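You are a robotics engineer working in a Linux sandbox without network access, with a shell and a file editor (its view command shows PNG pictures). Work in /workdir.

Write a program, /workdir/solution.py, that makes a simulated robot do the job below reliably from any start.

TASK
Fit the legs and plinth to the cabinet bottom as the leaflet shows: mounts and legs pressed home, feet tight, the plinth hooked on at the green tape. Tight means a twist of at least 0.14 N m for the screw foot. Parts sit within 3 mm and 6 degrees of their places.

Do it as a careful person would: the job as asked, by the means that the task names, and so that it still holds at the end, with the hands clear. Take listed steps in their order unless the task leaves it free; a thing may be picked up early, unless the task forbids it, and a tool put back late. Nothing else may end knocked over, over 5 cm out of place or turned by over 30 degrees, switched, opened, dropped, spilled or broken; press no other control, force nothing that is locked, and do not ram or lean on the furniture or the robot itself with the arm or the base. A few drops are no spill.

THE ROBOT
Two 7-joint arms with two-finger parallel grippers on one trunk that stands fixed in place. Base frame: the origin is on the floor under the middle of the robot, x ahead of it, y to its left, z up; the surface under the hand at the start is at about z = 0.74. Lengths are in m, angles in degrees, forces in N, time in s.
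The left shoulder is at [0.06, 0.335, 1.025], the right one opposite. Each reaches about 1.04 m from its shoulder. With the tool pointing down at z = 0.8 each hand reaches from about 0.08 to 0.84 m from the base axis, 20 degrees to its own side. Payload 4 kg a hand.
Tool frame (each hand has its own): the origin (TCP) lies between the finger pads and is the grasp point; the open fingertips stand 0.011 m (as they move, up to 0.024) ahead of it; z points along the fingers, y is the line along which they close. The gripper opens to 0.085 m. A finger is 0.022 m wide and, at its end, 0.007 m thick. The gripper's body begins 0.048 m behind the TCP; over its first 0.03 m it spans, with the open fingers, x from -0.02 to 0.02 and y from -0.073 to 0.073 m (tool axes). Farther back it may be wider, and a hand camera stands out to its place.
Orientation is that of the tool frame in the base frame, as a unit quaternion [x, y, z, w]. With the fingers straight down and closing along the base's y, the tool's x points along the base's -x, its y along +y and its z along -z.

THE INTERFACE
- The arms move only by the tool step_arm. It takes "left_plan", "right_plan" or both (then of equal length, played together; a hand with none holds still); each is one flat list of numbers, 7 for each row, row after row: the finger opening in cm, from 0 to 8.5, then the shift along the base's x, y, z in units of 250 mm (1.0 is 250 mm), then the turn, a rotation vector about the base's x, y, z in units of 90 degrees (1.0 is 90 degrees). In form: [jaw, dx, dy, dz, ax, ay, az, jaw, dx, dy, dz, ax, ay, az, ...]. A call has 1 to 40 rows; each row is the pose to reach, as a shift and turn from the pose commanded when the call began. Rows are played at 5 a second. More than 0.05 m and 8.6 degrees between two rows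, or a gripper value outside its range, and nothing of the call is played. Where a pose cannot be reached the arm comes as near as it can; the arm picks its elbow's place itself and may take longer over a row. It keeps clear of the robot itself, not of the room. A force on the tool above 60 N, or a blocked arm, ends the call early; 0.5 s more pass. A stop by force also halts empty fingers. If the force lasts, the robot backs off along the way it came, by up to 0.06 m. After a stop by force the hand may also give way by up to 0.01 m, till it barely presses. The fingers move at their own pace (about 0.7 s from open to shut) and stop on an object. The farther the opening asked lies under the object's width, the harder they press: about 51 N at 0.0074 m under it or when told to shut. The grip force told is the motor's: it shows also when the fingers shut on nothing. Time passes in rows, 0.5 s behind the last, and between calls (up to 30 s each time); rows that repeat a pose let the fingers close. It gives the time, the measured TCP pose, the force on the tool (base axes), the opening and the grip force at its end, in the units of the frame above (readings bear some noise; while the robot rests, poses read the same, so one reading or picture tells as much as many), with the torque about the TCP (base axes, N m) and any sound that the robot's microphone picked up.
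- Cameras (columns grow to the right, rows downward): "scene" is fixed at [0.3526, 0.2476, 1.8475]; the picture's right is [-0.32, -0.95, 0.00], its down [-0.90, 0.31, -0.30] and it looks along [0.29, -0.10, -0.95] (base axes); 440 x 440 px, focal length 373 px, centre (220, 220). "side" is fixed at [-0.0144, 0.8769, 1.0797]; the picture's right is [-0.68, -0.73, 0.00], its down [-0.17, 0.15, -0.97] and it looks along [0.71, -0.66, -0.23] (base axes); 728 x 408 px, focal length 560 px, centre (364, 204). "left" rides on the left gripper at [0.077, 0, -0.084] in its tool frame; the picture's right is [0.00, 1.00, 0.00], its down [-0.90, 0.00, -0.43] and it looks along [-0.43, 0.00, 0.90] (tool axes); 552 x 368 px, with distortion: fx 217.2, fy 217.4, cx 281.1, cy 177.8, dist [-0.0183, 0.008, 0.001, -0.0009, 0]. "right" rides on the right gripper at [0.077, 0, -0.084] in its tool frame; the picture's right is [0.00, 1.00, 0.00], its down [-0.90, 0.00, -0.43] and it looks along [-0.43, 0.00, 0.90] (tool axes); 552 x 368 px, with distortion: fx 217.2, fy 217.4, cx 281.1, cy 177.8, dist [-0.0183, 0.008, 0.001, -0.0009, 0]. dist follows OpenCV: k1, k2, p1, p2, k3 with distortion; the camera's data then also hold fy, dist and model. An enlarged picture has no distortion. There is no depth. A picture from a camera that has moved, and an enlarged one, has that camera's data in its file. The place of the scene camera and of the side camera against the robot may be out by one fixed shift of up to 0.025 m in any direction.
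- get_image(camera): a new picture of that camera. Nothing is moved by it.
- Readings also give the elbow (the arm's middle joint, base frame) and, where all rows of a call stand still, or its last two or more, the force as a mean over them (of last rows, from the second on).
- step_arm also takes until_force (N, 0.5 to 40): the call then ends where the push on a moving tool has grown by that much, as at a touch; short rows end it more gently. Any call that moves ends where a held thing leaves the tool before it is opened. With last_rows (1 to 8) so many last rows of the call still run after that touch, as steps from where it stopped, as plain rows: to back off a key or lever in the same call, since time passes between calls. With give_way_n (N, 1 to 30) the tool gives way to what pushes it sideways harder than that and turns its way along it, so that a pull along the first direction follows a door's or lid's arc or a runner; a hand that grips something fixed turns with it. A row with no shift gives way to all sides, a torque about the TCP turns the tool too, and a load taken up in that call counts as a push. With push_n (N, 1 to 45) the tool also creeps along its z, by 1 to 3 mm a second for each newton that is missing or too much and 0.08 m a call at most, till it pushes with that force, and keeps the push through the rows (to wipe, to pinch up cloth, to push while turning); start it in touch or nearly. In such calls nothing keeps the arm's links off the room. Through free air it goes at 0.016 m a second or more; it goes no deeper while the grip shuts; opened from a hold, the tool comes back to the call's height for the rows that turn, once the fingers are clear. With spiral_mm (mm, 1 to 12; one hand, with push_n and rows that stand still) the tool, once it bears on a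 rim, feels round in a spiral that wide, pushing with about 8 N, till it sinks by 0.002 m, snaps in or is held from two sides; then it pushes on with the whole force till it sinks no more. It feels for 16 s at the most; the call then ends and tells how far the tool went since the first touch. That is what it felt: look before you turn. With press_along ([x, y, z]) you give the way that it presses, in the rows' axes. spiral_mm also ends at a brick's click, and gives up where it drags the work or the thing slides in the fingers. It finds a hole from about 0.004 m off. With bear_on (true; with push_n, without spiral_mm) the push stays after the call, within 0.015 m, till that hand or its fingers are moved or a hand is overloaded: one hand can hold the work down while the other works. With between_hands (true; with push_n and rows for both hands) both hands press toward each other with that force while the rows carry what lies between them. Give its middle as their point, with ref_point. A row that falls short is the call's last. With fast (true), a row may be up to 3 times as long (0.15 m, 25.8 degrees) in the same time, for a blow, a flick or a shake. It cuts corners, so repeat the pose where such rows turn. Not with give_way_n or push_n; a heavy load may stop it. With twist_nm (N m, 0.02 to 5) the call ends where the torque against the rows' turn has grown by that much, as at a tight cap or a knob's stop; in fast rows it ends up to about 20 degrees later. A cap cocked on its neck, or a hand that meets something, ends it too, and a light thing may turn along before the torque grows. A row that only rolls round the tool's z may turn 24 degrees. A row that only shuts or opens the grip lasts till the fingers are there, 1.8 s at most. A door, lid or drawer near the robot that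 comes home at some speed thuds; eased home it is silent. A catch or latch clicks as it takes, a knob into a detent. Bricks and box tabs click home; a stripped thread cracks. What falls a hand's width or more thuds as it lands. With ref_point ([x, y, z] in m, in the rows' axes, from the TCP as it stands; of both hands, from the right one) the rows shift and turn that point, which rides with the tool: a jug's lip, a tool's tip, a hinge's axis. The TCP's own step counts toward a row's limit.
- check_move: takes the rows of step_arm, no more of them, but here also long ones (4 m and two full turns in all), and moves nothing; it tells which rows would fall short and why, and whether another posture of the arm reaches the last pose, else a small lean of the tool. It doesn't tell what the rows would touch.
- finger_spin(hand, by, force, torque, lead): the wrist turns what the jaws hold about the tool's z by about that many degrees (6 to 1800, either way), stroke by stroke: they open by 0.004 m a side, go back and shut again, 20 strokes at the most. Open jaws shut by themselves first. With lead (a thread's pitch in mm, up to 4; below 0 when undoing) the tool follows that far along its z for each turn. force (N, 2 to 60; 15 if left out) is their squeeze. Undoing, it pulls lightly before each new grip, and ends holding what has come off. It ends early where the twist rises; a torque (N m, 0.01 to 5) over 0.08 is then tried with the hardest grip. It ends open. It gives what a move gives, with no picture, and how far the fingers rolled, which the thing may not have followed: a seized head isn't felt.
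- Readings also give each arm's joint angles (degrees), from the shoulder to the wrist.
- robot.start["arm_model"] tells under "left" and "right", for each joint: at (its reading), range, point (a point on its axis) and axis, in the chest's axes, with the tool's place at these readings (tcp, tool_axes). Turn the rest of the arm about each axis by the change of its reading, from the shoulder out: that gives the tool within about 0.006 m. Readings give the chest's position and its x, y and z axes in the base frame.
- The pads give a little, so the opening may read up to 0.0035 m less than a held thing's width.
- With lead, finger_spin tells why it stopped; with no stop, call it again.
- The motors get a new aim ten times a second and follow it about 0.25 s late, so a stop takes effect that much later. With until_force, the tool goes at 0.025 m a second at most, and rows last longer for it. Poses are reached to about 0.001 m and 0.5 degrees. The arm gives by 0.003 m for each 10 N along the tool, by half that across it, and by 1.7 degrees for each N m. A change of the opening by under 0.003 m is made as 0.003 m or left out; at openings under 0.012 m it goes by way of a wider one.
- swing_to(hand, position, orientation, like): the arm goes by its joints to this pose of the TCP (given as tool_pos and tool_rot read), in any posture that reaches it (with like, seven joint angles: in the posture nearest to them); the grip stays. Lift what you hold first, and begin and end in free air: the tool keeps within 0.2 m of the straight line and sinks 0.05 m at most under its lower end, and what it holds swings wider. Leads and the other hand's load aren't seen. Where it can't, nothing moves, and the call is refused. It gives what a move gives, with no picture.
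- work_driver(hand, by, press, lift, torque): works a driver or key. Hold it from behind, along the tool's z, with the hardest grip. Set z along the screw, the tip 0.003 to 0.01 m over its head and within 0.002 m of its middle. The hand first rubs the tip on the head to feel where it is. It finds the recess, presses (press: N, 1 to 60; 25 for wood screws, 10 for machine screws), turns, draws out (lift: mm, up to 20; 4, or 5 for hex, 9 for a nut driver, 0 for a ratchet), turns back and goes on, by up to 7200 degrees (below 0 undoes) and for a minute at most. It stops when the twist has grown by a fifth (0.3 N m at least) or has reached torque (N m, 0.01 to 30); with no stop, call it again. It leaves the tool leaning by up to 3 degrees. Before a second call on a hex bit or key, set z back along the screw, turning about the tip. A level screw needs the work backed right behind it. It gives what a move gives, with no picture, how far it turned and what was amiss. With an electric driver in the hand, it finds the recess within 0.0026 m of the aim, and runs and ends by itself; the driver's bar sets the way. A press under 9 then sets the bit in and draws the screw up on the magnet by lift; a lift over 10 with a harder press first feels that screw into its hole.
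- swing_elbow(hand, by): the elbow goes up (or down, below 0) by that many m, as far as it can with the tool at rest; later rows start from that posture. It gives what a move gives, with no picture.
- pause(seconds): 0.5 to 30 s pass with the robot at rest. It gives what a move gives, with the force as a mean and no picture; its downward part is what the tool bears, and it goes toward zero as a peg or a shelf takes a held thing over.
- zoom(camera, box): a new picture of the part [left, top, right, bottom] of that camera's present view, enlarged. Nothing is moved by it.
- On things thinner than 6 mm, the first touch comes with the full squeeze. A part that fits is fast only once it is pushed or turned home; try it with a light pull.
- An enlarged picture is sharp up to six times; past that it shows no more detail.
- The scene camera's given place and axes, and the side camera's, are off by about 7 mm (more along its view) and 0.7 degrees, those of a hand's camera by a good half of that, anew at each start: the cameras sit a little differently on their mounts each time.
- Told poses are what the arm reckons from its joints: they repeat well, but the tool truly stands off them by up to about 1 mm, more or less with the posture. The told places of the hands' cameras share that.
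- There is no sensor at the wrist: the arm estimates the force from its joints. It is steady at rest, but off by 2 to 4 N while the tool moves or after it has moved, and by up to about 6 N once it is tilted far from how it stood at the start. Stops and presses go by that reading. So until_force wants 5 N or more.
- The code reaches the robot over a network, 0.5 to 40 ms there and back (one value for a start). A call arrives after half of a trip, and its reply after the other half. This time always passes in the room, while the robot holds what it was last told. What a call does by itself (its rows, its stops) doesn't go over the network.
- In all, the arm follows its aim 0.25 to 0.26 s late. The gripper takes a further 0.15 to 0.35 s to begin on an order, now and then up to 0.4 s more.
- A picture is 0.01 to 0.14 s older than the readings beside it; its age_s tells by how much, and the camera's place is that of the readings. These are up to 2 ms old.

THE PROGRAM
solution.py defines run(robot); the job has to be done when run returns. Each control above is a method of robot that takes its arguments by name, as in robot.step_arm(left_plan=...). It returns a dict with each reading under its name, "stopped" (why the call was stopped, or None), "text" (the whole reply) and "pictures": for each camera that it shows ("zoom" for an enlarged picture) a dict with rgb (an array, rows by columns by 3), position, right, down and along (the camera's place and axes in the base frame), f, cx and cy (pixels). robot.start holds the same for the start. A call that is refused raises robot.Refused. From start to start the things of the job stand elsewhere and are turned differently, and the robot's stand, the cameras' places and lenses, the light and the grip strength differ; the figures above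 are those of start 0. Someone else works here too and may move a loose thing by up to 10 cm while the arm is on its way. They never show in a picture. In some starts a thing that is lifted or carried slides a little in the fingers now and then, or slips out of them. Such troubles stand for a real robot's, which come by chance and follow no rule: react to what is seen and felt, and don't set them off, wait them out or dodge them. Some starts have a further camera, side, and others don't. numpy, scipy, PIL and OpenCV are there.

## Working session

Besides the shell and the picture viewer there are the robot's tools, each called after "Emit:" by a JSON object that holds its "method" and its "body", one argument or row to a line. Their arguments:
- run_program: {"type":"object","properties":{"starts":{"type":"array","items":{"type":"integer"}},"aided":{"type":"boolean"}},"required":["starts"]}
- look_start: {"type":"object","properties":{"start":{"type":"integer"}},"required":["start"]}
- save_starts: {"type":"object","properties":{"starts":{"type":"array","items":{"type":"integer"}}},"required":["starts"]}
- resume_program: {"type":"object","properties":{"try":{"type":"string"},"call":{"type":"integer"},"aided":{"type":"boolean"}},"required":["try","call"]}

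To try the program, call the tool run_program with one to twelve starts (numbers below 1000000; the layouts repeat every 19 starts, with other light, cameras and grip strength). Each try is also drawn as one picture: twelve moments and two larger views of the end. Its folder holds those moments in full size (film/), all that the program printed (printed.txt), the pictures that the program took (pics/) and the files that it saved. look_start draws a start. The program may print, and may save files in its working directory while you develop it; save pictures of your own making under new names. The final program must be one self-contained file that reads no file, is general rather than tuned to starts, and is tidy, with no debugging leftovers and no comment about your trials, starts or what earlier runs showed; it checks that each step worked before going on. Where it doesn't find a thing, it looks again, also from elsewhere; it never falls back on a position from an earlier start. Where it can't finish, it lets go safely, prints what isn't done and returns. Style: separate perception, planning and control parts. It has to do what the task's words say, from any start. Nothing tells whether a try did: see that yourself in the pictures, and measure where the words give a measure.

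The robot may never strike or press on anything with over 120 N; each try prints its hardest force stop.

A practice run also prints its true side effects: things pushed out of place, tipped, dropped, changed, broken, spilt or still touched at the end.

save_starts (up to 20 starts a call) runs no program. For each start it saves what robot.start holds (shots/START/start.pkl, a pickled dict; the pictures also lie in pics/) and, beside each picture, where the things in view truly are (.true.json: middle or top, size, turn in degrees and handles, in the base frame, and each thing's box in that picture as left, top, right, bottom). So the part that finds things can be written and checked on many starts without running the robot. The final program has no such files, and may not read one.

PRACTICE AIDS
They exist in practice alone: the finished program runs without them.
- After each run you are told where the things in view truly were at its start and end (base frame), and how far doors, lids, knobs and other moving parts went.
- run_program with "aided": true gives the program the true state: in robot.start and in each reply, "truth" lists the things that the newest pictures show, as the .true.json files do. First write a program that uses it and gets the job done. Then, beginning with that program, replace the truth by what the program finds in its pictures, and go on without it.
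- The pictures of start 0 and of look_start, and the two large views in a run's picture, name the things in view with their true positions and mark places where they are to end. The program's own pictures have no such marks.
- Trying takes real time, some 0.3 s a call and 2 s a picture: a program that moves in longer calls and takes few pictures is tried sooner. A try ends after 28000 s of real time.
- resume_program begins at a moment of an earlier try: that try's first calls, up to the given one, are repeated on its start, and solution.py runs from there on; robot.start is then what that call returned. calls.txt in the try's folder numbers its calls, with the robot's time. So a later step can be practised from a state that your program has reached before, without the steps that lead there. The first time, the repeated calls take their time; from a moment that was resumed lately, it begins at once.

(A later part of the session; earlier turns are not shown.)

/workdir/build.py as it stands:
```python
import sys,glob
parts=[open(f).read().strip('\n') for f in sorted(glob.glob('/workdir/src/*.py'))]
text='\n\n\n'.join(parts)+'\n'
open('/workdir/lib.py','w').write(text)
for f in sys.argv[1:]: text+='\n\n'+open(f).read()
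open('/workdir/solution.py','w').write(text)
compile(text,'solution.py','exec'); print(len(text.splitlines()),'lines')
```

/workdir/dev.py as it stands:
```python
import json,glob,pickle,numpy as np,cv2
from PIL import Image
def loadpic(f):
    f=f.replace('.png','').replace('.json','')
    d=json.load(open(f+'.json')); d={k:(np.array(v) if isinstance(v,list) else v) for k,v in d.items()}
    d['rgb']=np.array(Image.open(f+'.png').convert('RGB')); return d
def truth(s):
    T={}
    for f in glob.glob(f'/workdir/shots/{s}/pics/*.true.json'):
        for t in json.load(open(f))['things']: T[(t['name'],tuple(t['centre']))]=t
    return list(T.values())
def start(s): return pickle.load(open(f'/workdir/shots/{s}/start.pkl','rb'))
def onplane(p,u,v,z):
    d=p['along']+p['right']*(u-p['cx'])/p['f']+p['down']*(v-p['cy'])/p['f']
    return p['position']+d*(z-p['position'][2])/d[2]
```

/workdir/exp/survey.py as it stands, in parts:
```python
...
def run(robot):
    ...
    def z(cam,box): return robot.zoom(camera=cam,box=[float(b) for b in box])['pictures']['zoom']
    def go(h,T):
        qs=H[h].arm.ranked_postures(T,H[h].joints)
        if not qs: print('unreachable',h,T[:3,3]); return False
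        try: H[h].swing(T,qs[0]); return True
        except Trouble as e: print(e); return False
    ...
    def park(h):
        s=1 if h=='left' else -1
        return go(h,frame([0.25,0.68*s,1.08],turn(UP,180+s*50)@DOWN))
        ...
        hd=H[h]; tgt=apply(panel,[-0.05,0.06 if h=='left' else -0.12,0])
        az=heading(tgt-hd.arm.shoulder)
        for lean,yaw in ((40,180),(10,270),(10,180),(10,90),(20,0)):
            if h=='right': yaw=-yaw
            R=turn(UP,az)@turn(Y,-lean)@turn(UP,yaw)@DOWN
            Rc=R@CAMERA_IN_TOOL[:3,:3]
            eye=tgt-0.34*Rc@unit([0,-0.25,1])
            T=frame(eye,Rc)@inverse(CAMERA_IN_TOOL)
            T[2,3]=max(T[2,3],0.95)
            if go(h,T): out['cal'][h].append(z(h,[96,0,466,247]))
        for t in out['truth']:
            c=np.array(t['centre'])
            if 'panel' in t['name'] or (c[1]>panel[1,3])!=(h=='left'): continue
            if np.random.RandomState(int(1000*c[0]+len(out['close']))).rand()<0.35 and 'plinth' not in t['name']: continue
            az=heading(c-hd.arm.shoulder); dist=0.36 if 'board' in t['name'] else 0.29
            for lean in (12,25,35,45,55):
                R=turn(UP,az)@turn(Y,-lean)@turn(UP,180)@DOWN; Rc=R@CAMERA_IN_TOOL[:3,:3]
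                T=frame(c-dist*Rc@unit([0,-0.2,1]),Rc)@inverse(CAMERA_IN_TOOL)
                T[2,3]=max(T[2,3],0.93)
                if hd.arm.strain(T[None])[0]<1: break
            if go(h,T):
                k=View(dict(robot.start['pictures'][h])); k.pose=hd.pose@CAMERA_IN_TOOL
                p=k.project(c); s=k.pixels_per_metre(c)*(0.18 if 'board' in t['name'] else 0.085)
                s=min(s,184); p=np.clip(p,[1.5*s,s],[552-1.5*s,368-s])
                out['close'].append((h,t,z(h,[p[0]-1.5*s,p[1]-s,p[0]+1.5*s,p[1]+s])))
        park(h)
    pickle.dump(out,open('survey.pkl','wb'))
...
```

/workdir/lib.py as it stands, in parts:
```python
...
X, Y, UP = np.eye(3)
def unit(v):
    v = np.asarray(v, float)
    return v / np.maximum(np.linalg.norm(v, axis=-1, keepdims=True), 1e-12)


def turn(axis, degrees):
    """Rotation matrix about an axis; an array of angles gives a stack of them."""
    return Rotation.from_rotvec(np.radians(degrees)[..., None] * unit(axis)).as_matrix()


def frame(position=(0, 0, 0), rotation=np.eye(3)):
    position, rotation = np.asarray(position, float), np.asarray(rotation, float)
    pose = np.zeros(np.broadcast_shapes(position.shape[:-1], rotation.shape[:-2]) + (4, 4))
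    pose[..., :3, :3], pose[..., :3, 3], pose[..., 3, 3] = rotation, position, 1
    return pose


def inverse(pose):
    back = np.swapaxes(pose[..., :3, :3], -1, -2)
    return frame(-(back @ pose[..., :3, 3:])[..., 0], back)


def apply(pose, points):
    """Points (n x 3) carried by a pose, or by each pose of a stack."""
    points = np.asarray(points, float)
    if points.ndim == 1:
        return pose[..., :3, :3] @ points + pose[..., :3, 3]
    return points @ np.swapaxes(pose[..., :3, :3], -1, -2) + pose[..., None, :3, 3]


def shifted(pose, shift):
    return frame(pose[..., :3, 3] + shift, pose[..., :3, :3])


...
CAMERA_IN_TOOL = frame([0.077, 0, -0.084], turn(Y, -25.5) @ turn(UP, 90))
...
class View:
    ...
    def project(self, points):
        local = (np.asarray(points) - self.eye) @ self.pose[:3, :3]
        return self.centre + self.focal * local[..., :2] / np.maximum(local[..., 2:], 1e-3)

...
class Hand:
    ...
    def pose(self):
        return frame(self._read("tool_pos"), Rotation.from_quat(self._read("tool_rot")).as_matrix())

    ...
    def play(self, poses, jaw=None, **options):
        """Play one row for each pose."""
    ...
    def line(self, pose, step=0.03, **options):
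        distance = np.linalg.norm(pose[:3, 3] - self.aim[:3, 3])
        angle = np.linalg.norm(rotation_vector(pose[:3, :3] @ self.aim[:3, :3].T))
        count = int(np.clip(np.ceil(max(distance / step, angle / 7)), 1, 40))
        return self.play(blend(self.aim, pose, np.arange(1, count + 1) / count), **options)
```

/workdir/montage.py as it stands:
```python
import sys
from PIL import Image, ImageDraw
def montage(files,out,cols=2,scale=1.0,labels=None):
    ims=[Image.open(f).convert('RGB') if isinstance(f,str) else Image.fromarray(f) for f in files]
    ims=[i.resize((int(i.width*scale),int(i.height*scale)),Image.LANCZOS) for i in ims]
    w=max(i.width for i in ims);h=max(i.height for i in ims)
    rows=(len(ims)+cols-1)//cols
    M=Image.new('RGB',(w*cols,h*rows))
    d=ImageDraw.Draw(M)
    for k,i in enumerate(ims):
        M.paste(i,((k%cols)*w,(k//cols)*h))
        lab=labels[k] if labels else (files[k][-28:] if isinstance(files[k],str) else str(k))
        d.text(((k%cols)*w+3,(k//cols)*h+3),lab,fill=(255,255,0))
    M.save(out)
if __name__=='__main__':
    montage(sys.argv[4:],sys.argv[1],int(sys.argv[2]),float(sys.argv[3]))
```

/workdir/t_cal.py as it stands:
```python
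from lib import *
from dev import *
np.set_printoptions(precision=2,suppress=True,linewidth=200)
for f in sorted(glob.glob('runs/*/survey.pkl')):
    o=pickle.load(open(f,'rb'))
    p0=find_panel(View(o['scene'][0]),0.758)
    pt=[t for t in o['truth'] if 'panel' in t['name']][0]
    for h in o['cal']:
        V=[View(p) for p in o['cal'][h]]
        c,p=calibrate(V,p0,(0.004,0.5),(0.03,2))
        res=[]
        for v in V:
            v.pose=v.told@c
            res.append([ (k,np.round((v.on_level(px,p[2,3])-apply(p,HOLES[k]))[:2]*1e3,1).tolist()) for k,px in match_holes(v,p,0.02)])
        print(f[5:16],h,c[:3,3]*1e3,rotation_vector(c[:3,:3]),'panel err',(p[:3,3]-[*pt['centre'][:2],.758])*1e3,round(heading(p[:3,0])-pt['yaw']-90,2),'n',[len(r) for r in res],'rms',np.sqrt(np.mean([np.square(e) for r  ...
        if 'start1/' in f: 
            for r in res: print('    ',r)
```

View /workdir/view/a.png

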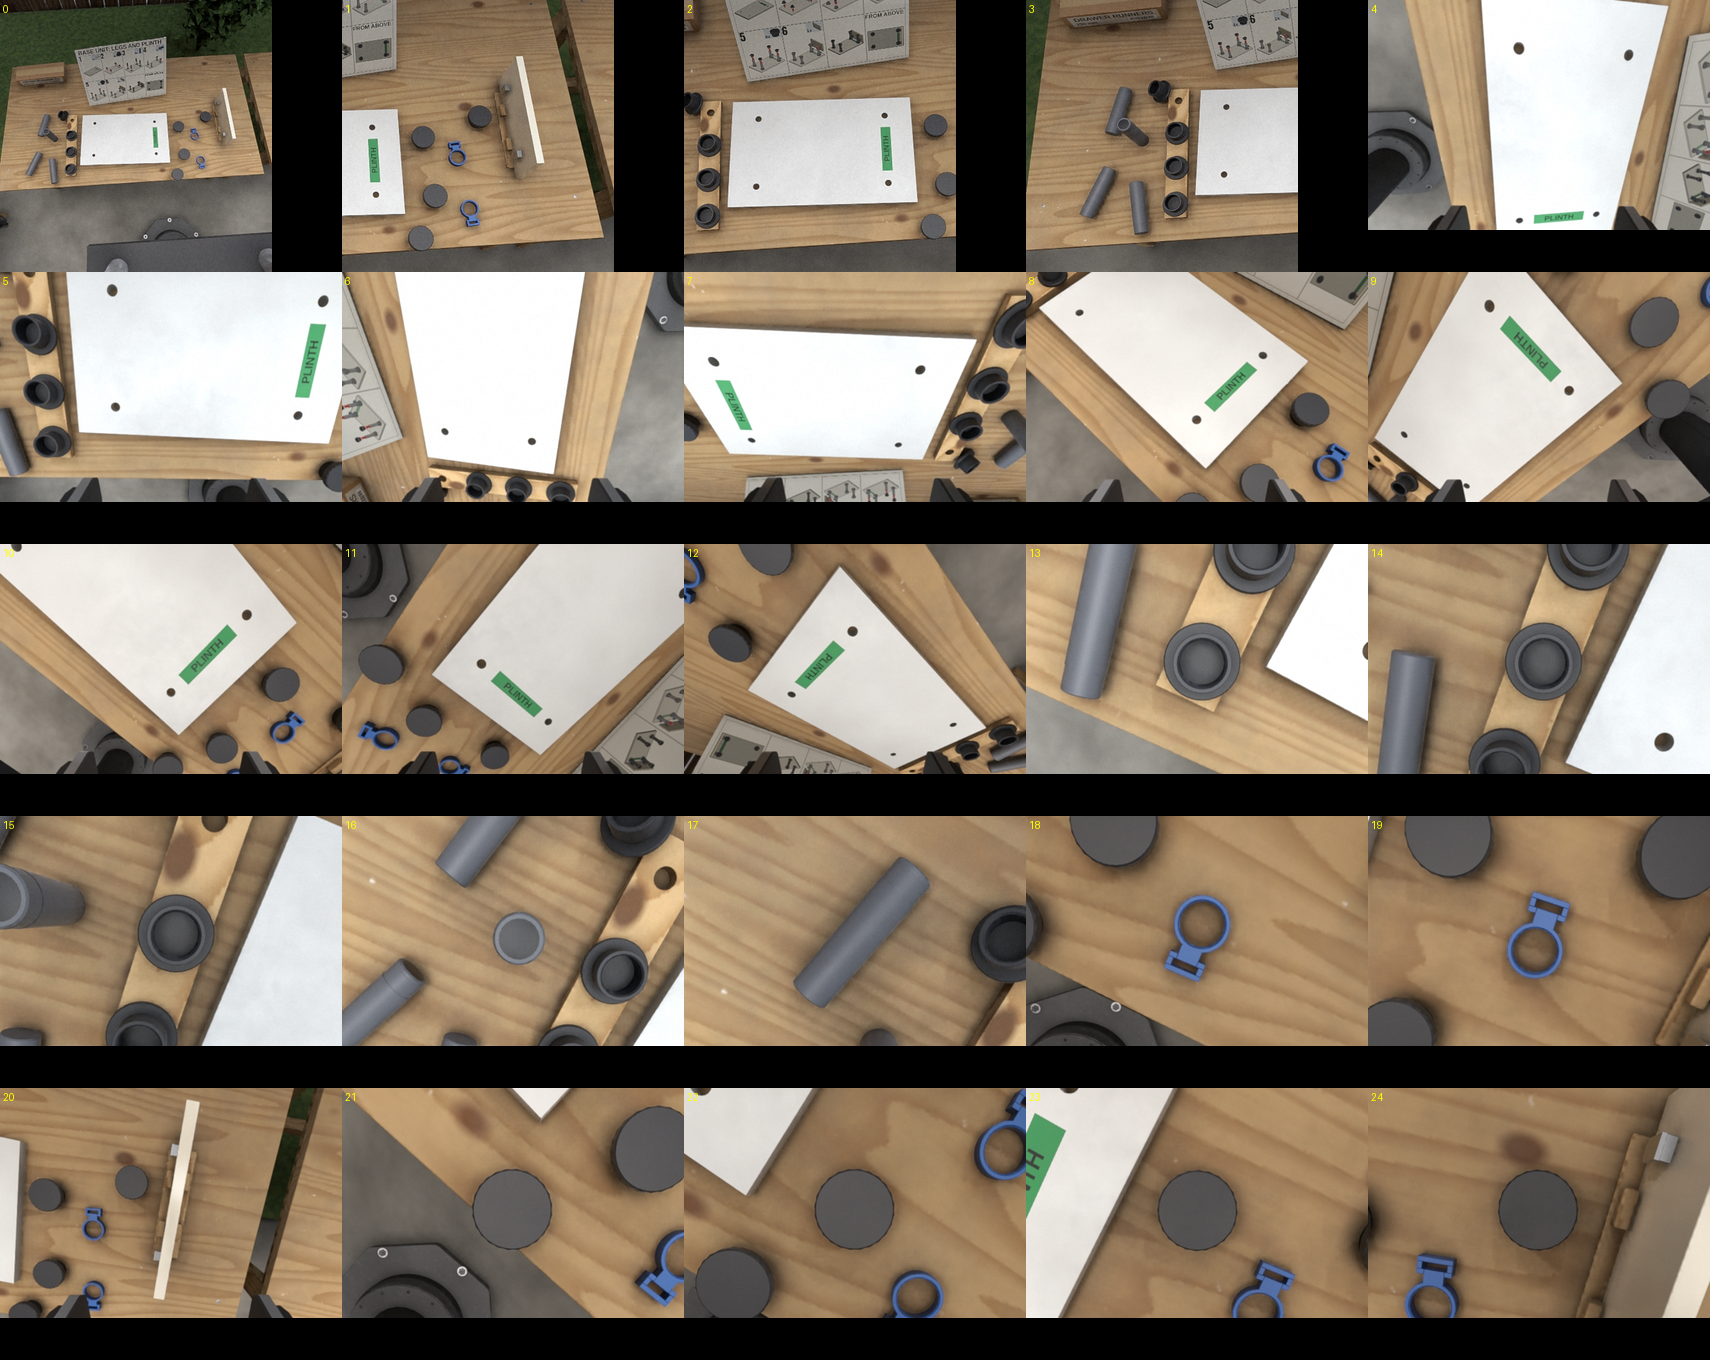

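```bash
cd /workdir; python3 - <<'EOF'
s=open('exp/survey.py').read()
s=s.replace("""        for t in out['truth']:
            c=np.array""","""        T=frame(apply(panel,[-0.08,0.0 if h=='left' else -0.05,0.13]),turn(UP,0 if h=='right' else 180)@DOWN)
        if h=='right': T[:3,3]=apply(panel,[-0.11,-0.05,0.10])
        else: T[:3,3]=apply(panel,[0.0,0.0,0.10])
        if go(h,T):
            for jaw in (0.085,0.04):
                hd.play(np.repeat(hd.aim[None],4,0),jaw); out.setdefault('fing',[]).append((h,hd.width,hd.pose,z(h,[156,150,406,317])))
            hd.play(np.repeat(hd.aim[None],4,0),0.085)
        for t in out['truth']:
            c=np.array""")
s=s.replace("""        park(h)
    pickle""","""            if 'leg'==t['name'][-3:] and t['tilt']>45:
                a=turn(UP,t['yaw'])@X
                T=frame(c-0.2*Rc@unit([0,-0.2,1]),Rc)@inverse(CAMERA_IN_TOOL); T[2,3]=max(T[2,3],0.88 if any(u['tilt']==0 and u['name'][-3:]=='leg' for u in out['truth']) else 0.8)
                if T[2,3]<0.87 and go(h,T):
                    k.pose=hd.pose@CAMERA_IN_TOOL
                    for e in (1,-1):
                        p=k.project(c+e*0.042*a); s=31; p=np.clip(p,[1.5*s,s],[552-1.5*s,368-s])
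                        out.setdefault('ends',[]).append((h,t,e,z(h,[p[0]-1.5*s,p[1]-s,p[0]+1.5*s,p[1]+s])))
                    hd.line(shifted(hd.aim,[0,0,0.1]))
            if 'board' in t['name']:
                for dx,dy,lean in ((-0.05,0.13,0),(-0.12,0.10,10)):
                    T=frame(c+[dx,dy,0.10],turn(UP,-80)@turn(Y,-lean)@DOWN)
                    if go(h,T):
                        k.pose=hd.pose@CAMERA_IN_TOOL; p=k.project(c); s=130; p=np.clip(p,[1.5*s,s],[552-1.5*s,368-s])
                        out.setdefault('board',[]).append((h,t,z(h,[p[0]-1.5*s,p[1]-s,p[0]+1.5*s,p[1]+s])))
                        for e in (1,-1):
                            p=k.project(c+[0.085*e,0.01,-0.02]); s=35; p=np.clip(p,[1.5*s,s],[552-1.5*s,368-s])
                            out['board'].append((h,t,z(h,[p[0]-1.5*s,p[1]-s,p[0]+1.5*s,p[1]+s])))
                hd.line(shifted(hd.aim,[0,0,0.07]))
        park(h)
    pickle""")
s=s.replace("T[2,3]=max(T[2,3],0.93)","T[2,3]=max(T[2,3],0.95)")
open('exp/survey.py','w').write(s)
EOF
python3 build.py exp/survey.py
```

```text
482 lines
```

Emit:
{"method": "run_program", "body": {
  "starts": [7,10,13,14,16,17],
  "aided": true
}}

```text
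start 7: the program ran to its end; ended at 127 s after 71 calls; force stops 0; side effects: none; picture: runs/006_start7/film.png
truly, at the start (base frame, m): cabinet bottom panel middle [0.657, 0.163, 0.749], turned -88.0 degrees; plinth clip middle [0.612, -0.211, 0.747], turned 60.0 degrees; plinth clip middle [0.565, -0.122, 0.747], turned 33.0 degrees; plinth board middle [0.675, -0.289, 0.808], turned -92.0 degrees; leg mount middle [0.508, 0.432, 0.764], turned -90.0 degrees; cabinet leg middle [0.576, 0.629, 0.756], turned -129.0 degrees; screw foot middle [0.48, -0.16, 0.756], turned -97.0 degrees; leg mount middle [0.594, 0.432, 0.764], turned -90.0 degrees; cabinet leg middle [0.548, 0.499, 0.8], turned -98.0 degrees; screw foot middle [0.852, -0.167, 0.756], turned 23.0 degrees; leg mount middle [0.685, 0.484, 0.76], turned 122.0 degrees; cabinet leg middle [0.677, 0.602, 0.756], turned -76.0 degrees; screw foot middle [0.713, -0.14, 0.756], turned -102.0 degrees; leg mount middle [0.871, 0.43, 0.76], turned 1.0 degrees; cabinet leg middle [0.844, 0.556, 0.756], turned -130.0 degrees; screw foot middle [0.613, -0.395, 0.756], turned 105.0 degrees
truly, at the end (base frame, m): cabinet bottom panel middle [0.657, 0.163, 0.749], turned -88.0 degrees; plinth clip middle [0.612, -0.211, 0.747], turned 60.0 degrees; plinth clip middle [0.565, -0.122, 0.747], turned 33.0 degrees; plinth board middle [0.675, -0.289, 0.808], turned -92.0 degrees; leg mount middle [0.508, 0.432, 0.764], turned -90.0 degrees; cabinet leg middle [0.576, 0.629, 0.756], turned -129.0 degrees; screw foot middle [0.48, -0.16, 0.756], turned -97.0 degrees; leg mount middle [0.594, 0.432, 0.764], turned -90.0 degrees; cabinet leg middle [0.548, 0.499, 0.8], turned -98.0 degrees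; screw foot middle [0.852, -0.167, 0.756], turned 23.0 degrees; leg mount middle [0.685, 0.484, 0.76], turned 122.0 degrees; cabinet leg middle [0.677, 0.602, 0.756], turned -76.0 degrees; screw foot middle [0.713, -0.14, 0.756], turned -102.0 degrees; leg mount middle [0.871, 0.43, 0.76], turned 1.0 degrees; cabinet leg middle [0.844, 0.556, 0.756], turned -130.0 degrees; screw foot middle [0.613, -0.395, 0.756], turned 105.0 degrees
387.7 220.0
panel [0.63681515 0.17030125 0.758     ]
unreachable left [0.44076245 0.2539966  0.95      ]
done 126.6

start 10: the program ran to its end; ended at 136 s after 83 calls; force stops 0; side effects: none; picture: runs/006_start10/film.png
truly, at the start (base frame, m): cabinet bottom panel middle [0.655, 0.113, 0.749], turned -89.0 degrees; plinth clip middle [0.669, -0.173, 0.747], turned -113.0 degrees; plinth clip middle [0.707, -0.271, 0.747], turned 7.0 degrees; plinth board middle [0.64, -0.339, 0.808], turned -90.0 degrees; leg mount middle [0.474, 0.399, 0.76], turned -84.0 degrees; cabinet leg middle [0.53, 0.515, 0.756], turned -45.0 degrees; screw foot middle [0.475, -0.102, 0.756], turned -92.0 degrees; leg mount middle [0.619, 0.391, 0.764], turned -91.0 degrees; cabinet leg middle [0.612, 0.509, 0.756], turned 150.0 degrees; screw foot middle [0.557, -0.168, 0.756], turned -110.0 degrees; leg mount middle [0.705, 0.389, 0.764], turned -91.0 degrees; cabinet leg middle [0.714, 0.524, 0.756], turned 160.0 degrees; screw foot middle [0.713, -0.441, 0.756], turned -29.0 degrees; leg mount middle [0.791, 0.387, 0.764], turned -91.0 degrees; cabinet leg middle [0.874, 0.53, 0.756], turned -36.0 degrees; screw foot middle [0.845, -0.212, 0.756], turned -175.0 degrees
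truly, at the end (base frame, m): cabinet bottom panel middle [0.655, 0.113, 0.749], turned -89.0 degrees; plinth clip middle [0.669, -0.173, 0.747], turned -113.0 degrees; plinth clip middle [0.707, -0.271, 0.747], turned 7.0 degrees; plinth board middle [0.64, -0.339, 0.808], turned -90.0 degrees; leg mount middle [0.474, 0.399, 0.76], turned -84.0 degrees; cabinet leg middle [0.53, 0.515, 0.756], turned -45.0 degrees; screw foot middle [0.475, -0.102, 0.756], turned -92.0 degrees; leg mount middle [0.619, 0.391, 0.764], turned -91.0 degrees; cabinet leg middle [0.612, 0.509, 0.756], turned 150.0 degrees; screw foot middle [0.557, -0.168, 0.756], turned -110.0 degrees; leg mount middle [0.705, 0.389, 0.764], turned -91.0 degrees; cabinet leg middle [0.714, 0.524, 0.756], turned 160.0 degrees; screw foot middle [0.713, -0.441, 0.756], turned -29.0 degrees; leg mount middle [0.791, 0.387, 0.764], turned -91.0 degrees; cabinet leg middle [0.874, 0.53, 0.756], turned -36.0 degrees; screw foot middle [0.845, -0.212, 0.756], turned -175.0 degrees
359.7 220.0
panel [0.66509686 0.14613943 0.758     ]
unreachable left [0.44317247 0.21875236 0.95      ]
done 135.7

start 13: the program ran to its end; ended at 128 s after 73 calls; force stops 0; side effects: none; picture: runs/006_start13/film.png
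truly, at the start (base frame, m): cabinet bottom panel middle [0.607, 0.256, 0.749], turned -88.0 degrees; plinth clip middle [0.609, -0.271, 0.747], turned 11.0 degrees; plinth clip middle [0.688, -0.115, 0.747], turned -142.0 degrees; plinth board middle [0.617, -0.185, 0.808], turned -90.0 degrees; leg mount middle [0.452, 0.544, 0.76], turned -161.0 degrees; cabinet leg middle [0.533, 0.719, 0.756], turned 87.0 degrees; screw foot middle [0.475, -0.047, 0.756], turned 133.0 degrees; leg mount middle [0.597, 0.527, 0.764], turned -91.0 degrees; cabinet leg middle [0.621, 0.723, 0.756], turned 64.0 degrees; screw foot middle [0.571, -0.013, 0.756], turned 90.0 degrees; leg mount middle [0.683, 0.525, 0.764], turned -91.0 degrees; cabinet leg middle [0.62, 0.608, 0.756], turned -10.0 degrees; screw foot middle [0.683, -0.031, 0.756], turned -94.0 degrees; leg mount middle [0.831, 0.627, 0.76], turned 125.0 degrees; cabinet leg middle [0.738, 0.68, 0.756], turned 83.0 degrees; screw foot middle [0.876, -0.039, 0.756], turned -33.0 degrees
truly, at the end (base frame, m): cabinet bottom panel middle [0.607, 0.256, 0.749], turned -88.0 degrees; plinth clip middle [0.609, -0.271, 0.747], turned 11.0 degrees; plinth clip middle [0.688, -0.115, 0.747], turned -142.0 degrees; plinth board middle [0.617, -0.185, 0.808], turned -90.0 degrees; leg mount middle [0.452, 0.544, 0.76], turned -161.0 degrees; cabinet leg middle [0.533, 0.719, 0.756], turned 87.0 degrees; screw foot middle [0.475, -0.047, 0.756], turned 133.0 degrees; leg mount middle [0.597, 0.527, 0.764], turned -91.0 degrees; cabinet leg middle [0.621, 0.723, 0.756], turned 64.0 degrees; screw foot middle [0.571, -0.013, 0.756], turned 90.0 degrees; leg mount middle [0.683, 0.525, 0.764], turned -91.0 degrees;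 cabinet leg middle [0.62, 0.608, 0.756], turned -10.0 degrees; screw foot middle [0.683, -0.031, 0.756], turned -94.0 degrees; leg mount middle [0.831, 0.627, 0.76], turned 125.0 degrees; cabinet leg middle [0.738, 0.68, 0.756], turned 83.0 degrees; screw foot middle [0.876, -0.039, 0.756], turned -33.0 degrees
369.1 220.0
panel [0.58644179 0.2381946  0.758     ]
unreachable left [0.38760731 0.31955393 0.95      ]
done 128.3

start 14: the program ran to its end; ended at 131 s after 73 calls; force stops 0; side effects: none; picture: runs/006_start14/film.png
truly, at the start (base frame, m): cabinet bottom panel middle [0.655, 0.105, 0.749], turned -89.0 degrees; plinth clip middle [0.643, -0.268, 0.747], turned 41.0 degrees; plinth clip middle [0.903, -0.215, 0.747], turned -123.0 degrees; plinth board middle [0.64, -0.339, 0.808], turned -90.0 degrees; leg mount middle [0.459, 0.406, 0.76], turned 104.0 degrees; cabinet leg middle [0.493, 0.602, 0.756], turned 148.0 degrees; screw foot middle [0.451, -0.031, 0.756], turned -57.0 degrees; leg mount middle [0.596, 0.39, 0.764], turned -90.0 degrees; cabinet leg middle [0.579, 0.473, 0.756], turned 158.0 degrees; screw foot middle [0.592, -0.464, 0.756], turned -91.0 degrees; leg mount middle [0.695, 0.478, 0.76], turned 26.0 degrees; cabinet leg middle [0.637, 0.607, 0.756], turned -174.0 degrees; screw foot middle [0.691, -0.178, 0.756], turned 151.0 degrees; leg mount middle [0.805, 0.448, 0.76], turned 131.0 degrees; cabinet leg middle [0.829, 0.582, 0.756], turned -67.0 degrees; screw foot middle [0.503, -0.185, 0.756], turned -148.0 degrees
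truly, at the end (base frame, m): cabinet bottom panel middle [0.655, 0.105, 0.749], turned -89.0 degrees; plinth clip middle [0.643, -0.268, 0.747], turned 41.0 degrees; plinth clip middle [0.903, -0.215, 0.747], turned -123.0 degrees; plinth board middle [0.64, -0.339, 0.808], turned -90.0 degrees; leg mount middle [0.459, 0.406, 0.76], turned 104.0 degrees; cabinet leg middle [0.493, 0.602, 0.756], turned 148.0 degrees; screw foot middle [0.451, -0.031, 0.756], turned -57.0 degrees; leg mount middle [0.596, 0.39, 0.764], turned -90.0 degrees; cabinet leg middle [0.579, 0.473, 0.756], turned 158.0 degrees; screw foot middle [0.592, -0.464, 0.756], turned -91.0 degrees; leg mount middle [0.695, 0.478, 0.76], turned 26.0 degrees; cabinet leg middle [0.637, 0.607, 0.756], turned -174.0 degrees; screw foot middle [0.691, -0.178, 0.756], turned 151.0 degrees; leg mount middle [0.805, 0.448, 0.76], turned 131.0 degrees; cabinet leg middle [0.829, 0.582, 0.756], turned -67.0 degrees; screw foot middle [0.503, -0.185, 0.756], turned -148.0 degrees
344.1 220.0
panel [0.65521447 0.07618242 0.758     ]
unreachable left [0.4438278  0.21295519 0.95      ]
done 131.0

start 16: the program ran to its end; ended at 139 s after 85 calls; force stops 0; side effects: none; picture: runs/006_start16/film.png
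truly, at the start (base frame, m): cabinet bottom panel middle [0.64, 0.148, 0.749], turned -91.0 degrees; plinth clip middle [0.612, -0.213, 0.747], turned 171.0 degrees; plinth clip middle [0.691, -0.211, 0.747], turned 2.0 degrees; plinth board middle [0.58, -0.286, 0.808], turned -83.0 degrees; leg mount middle [0.476, 0.473, 0.76], turned -92.0 degrees; cabinet leg middle [0.519, 0.558, 0.756], turned 140.0 degrees; screw foot middle [0.509, -0.129, 0.756], turned -125.0 degrees; leg mount middle [0.584, 0.43, 0.764], turned -88.0 degrees; cabinet leg middle [0.62, 0.587, 0.756], turned -119.0 degrees; screw foot middle [0.603, -0.14, 0.756], turned -98.0 degrees; leg mount middle [0.67, 0.433, 0.764], turned -88.0 degrees; cabinet leg middle [0.745, 0.623, 0.756], turned 8.0 degrees; screw foot middle [0.769, -0.153, 0.756], turned 90.0 degrees; leg mount middle [0.907, 0.403, 0.76], turned -54.0 degrees; cabinet leg middle [0.914, 0.604, 0.756], turned -86.0 degrees; screw foot middle [0.783, -0.26, 0.756], turned 168.0 degrees
truly, at the end (base frame, m): cabinet bottom panel middle [0.64, 0.148, 0.749], turned -91.0 degrees; plinth clip middle [0.612, -0.213, 0.747], turned 171.0 degrees; plinth clip middle [0.691, -0.211, 0.747], turned 2.0 degrees; plinth board middle [0.58, -0.286, 0.808], turned -83.0 degrees; leg mount middle [0.476, 0.473, 0.76], turned -92.0 degrees; cabinet leg middle [0.519, 0.558, 0.756], turned 140.0 degrees; screw foot middle [0.509, -0.129, 0.756], turned -125.0 degrees; leg mount middle [0.584, 0.43, 0.764], turned -88.0 degrees; cabinet leg middle [0.62, 0.587, 0.756], turned -119.0 degrees; screw foot middle [0.603, -0.14, 0.756], turned -98.0 degrees; leg mount middle [0.67, 0.433, 0.764], turned -88.0 degrees; cabinet leg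 middle [0.745, 0.623, 0.756], turned 8.0 degrees; screw foot middle [0.769, -0.153, 0.756], turned 90.0 degrees; leg mount middle [0.907, 0.403, 0.76], turned -54.0 degrees; cabinet leg middle [0.914, 0.604, 0.756], turned -86.0 degrees; screw foot middle [0.783, -0.26, 0.756], turned 168.0 degrees
339.5 220.0
panel [0.63316404 0.16349768 0.758     ]
unreachable left [0.42783782 0.246116   0.95      ]
done 139.4

start 17: the program ran to its end; ended at 122 s after 69 calls; force stops 0; side effects: none; picture: runs/006_start17/film.png
truly, at the start (base frame, m): cabinet bottom panel middle [0.636, 0.111, 0.749], turned -89.0 degrees; plinth clip middle [0.505, -0.234, 0.747], turned 44.0 degrees; plinth clip middle [0.698, -0.419, 0.747], turned -82.0 degrees; plinth board middle [0.685, -0.33, 0.808], turned -85.0 degrees; leg mount middle [0.503, 0.434, 0.76], turned 162.0 degrees; cabinet leg middle [0.589, 0.627, 0.756], turned 80.0 degrees; screw foot middle [0.907, -0.218, 0.756], turned -164.0 degrees; leg mount middle [0.593, 0.382, 0.764], turned -90.0 degrees; cabinet leg middle [0.636, 0.481, 0.756], turned 114.0 degrees; screw foot middle [0.597, -0.181, 0.756], turned 1.0 degrees; leg mount middle [0.679, 0.382, 0.764], turned -90.0 degrees; cabinet leg middle [0.709, 0.47, 0.756], turned 141.0 degrees; screw foot middle [0.676, -0.185, 0.756], turned -91.0 degrees; leg mount middle [0.831, 0.407, 0.76], turned -51.0 degrees; cabinet leg middle [0.915, 0.406, 0.756], turned -45.0 degrees; screw foot middle [0.756, -0.158, 0.756], turned 8.0 degrees
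truly, at the end (base frame, m): cabinet bottom panel middle [0.636, 0.111, 0.749], turned -89.0 degrees; plinth clip middle [0.505, -0.234, 0.747], turned 44.0 degrees; plinth clip middle [0.698, -0.419, 0.747], turned -82.0 degrees; plinth board middle [0.685, -0.33, 0.808], turned -85.0 degrees; leg mount middle [0.503, 0.434, 0.76], turned 162.0 degrees; cabinet leg middle [0.589, 0.627, 0.756], turned 80.0 degrees; screw foot middle [0.907, -0.218, 0.756], turned -164.0 degrees; leg mount middle [0.593, 0.382, 0.764], turned -90.0 degrees; cabinet leg middle [0.636, 0.481, 0.756], turned 114.0 degrees; screw foot middle [0.597, -0.181, 0.756], turned 1.0 degrees; leg mount middle [0.679, 0.382, 0.764], turned -90.0 degrees; cabinet leg middle [0.709, 0.47, 0.756], turned 141.0 degrees; screw foot middle [0.676, -0.185, 0.756], turned -91.0 degrees; leg mount middle [0.831, 0.407, 0.76], turned -51.0 degrees; cabinet leg middle [0.915, 0.406, 0.756], turned -45.0 degrees; screw foot middle [0.756, -0.158, 0.756], turned 8.0 degrees
360.0 220.0
panel [0.63302944 0.09758293 0.758     ]
unreachable left [0.42479074 0.21883352 0.95      ]
done 122.2
```

```bash
cd /workdir; python3 t_cal.py | grep -v '^  ' | tail -12; python3 - <<'EOF'
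import pickle,glob
from montage import montage
L=[];lab=[]
for s in (10,16):
    o=pickle.load(open(glob.glob(f'/workdir/runs/*start{s}/survey.pkl')[0],'rb'))
    L+=[p[-1]['rgb'] for p in o['fing'][:2]+o['ends'][:4]+o['board'][:3]]
    lab+=['f','f']+[str(p[2]) for p in o['ends'][:4]]+['b']*3
montage(L,'/workdir/view/a.png',3,0.9,lab)
EOF
```

```text
006_start10 left [-1.26  1.97  1.3 ] [ 0.08 -0.07  0.29] panel err [-0.75 -1.9   0.14] -0.67 n [4, 3, 2, 4] rms 0.15
006_start10 right [ 0.99 -0.58  5.41] [-0.27  0.38  0.36] panel err [-1.38 -1.2  -0.39] 0.1 n [3, 3, 2, 2, 4] rms 0.33
006_start13 left [ 0.1  -1.33  3.63] [ 0.24  0.19 -0.05] panel err [ 0.68 -0.8  -0.87] -0.42 n [4, 4, 2, 4] rms 0.23
006_start13 right [-2.62  2.19  1.77] [-0.25  0.51 -0.09] panel err [-1.06 -1.41  0.2 ] -0.02 n [3, 3, 2, 2, 4] rms 0.33
006_start14 left [-0.05 -0.07 -3.76] [-0.15  0.03 -0.1 ] panel err [ 1.   -1.03 -1.51] 0.3 n [4, 3, 2, 4] rms 0.1
006_start14 right [-2.82 -0.95  9.22] [ 0.16 -0.02  0.12] panel err [ 2.07 -0.47  0.34] 0.15 n [3, 3, 2, 2, 4] rms 0.23
006_start16 left [-5.27 -0.07  4.36] [-0.1  -0.16 -0.41] panel err [-0.4   1.22 -4.35] 0.34 n [3, 3, 2, 4] rms 0.21
006_start16 right [ 1.94 -1.25 -2.17] [ 0.12 -0.05 -0.  ] panel err [-1.09  1.   -1.77] 0.53 n [3, 4, 2, 2, 4] rms 0.13
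006_start17 left [0.39 2.62 9.97] [ 0.16  0.25 -0.08] panel err [-0.37  0.26  2.36] -0.58 n [4, 3, 2, 4] rms 0.17
006_start17 right [ 0.08  1.29 -2.61] [ 0.06 -0.18  0.31] panel err [ 1.37 -0.05 -0.83] -0.52 n [3, 3, 2, 2, 3] rms 0.12
006_start7/ left [ 1.82  0.55 -4.19] [-0.17 -0.06  0.18] panel err [-0.99  0.07 -2.3 ] -0.0 n [3, 3, 2, 4] rms 0.12
006_start7/ right [-2.49 -3.3   6.39] [ 0.18 -0.03  0.18] panel err [-1.17 -1.68 -0.72] -0.23 n [3, 3, 2, 2, 4] rms 0.23
```

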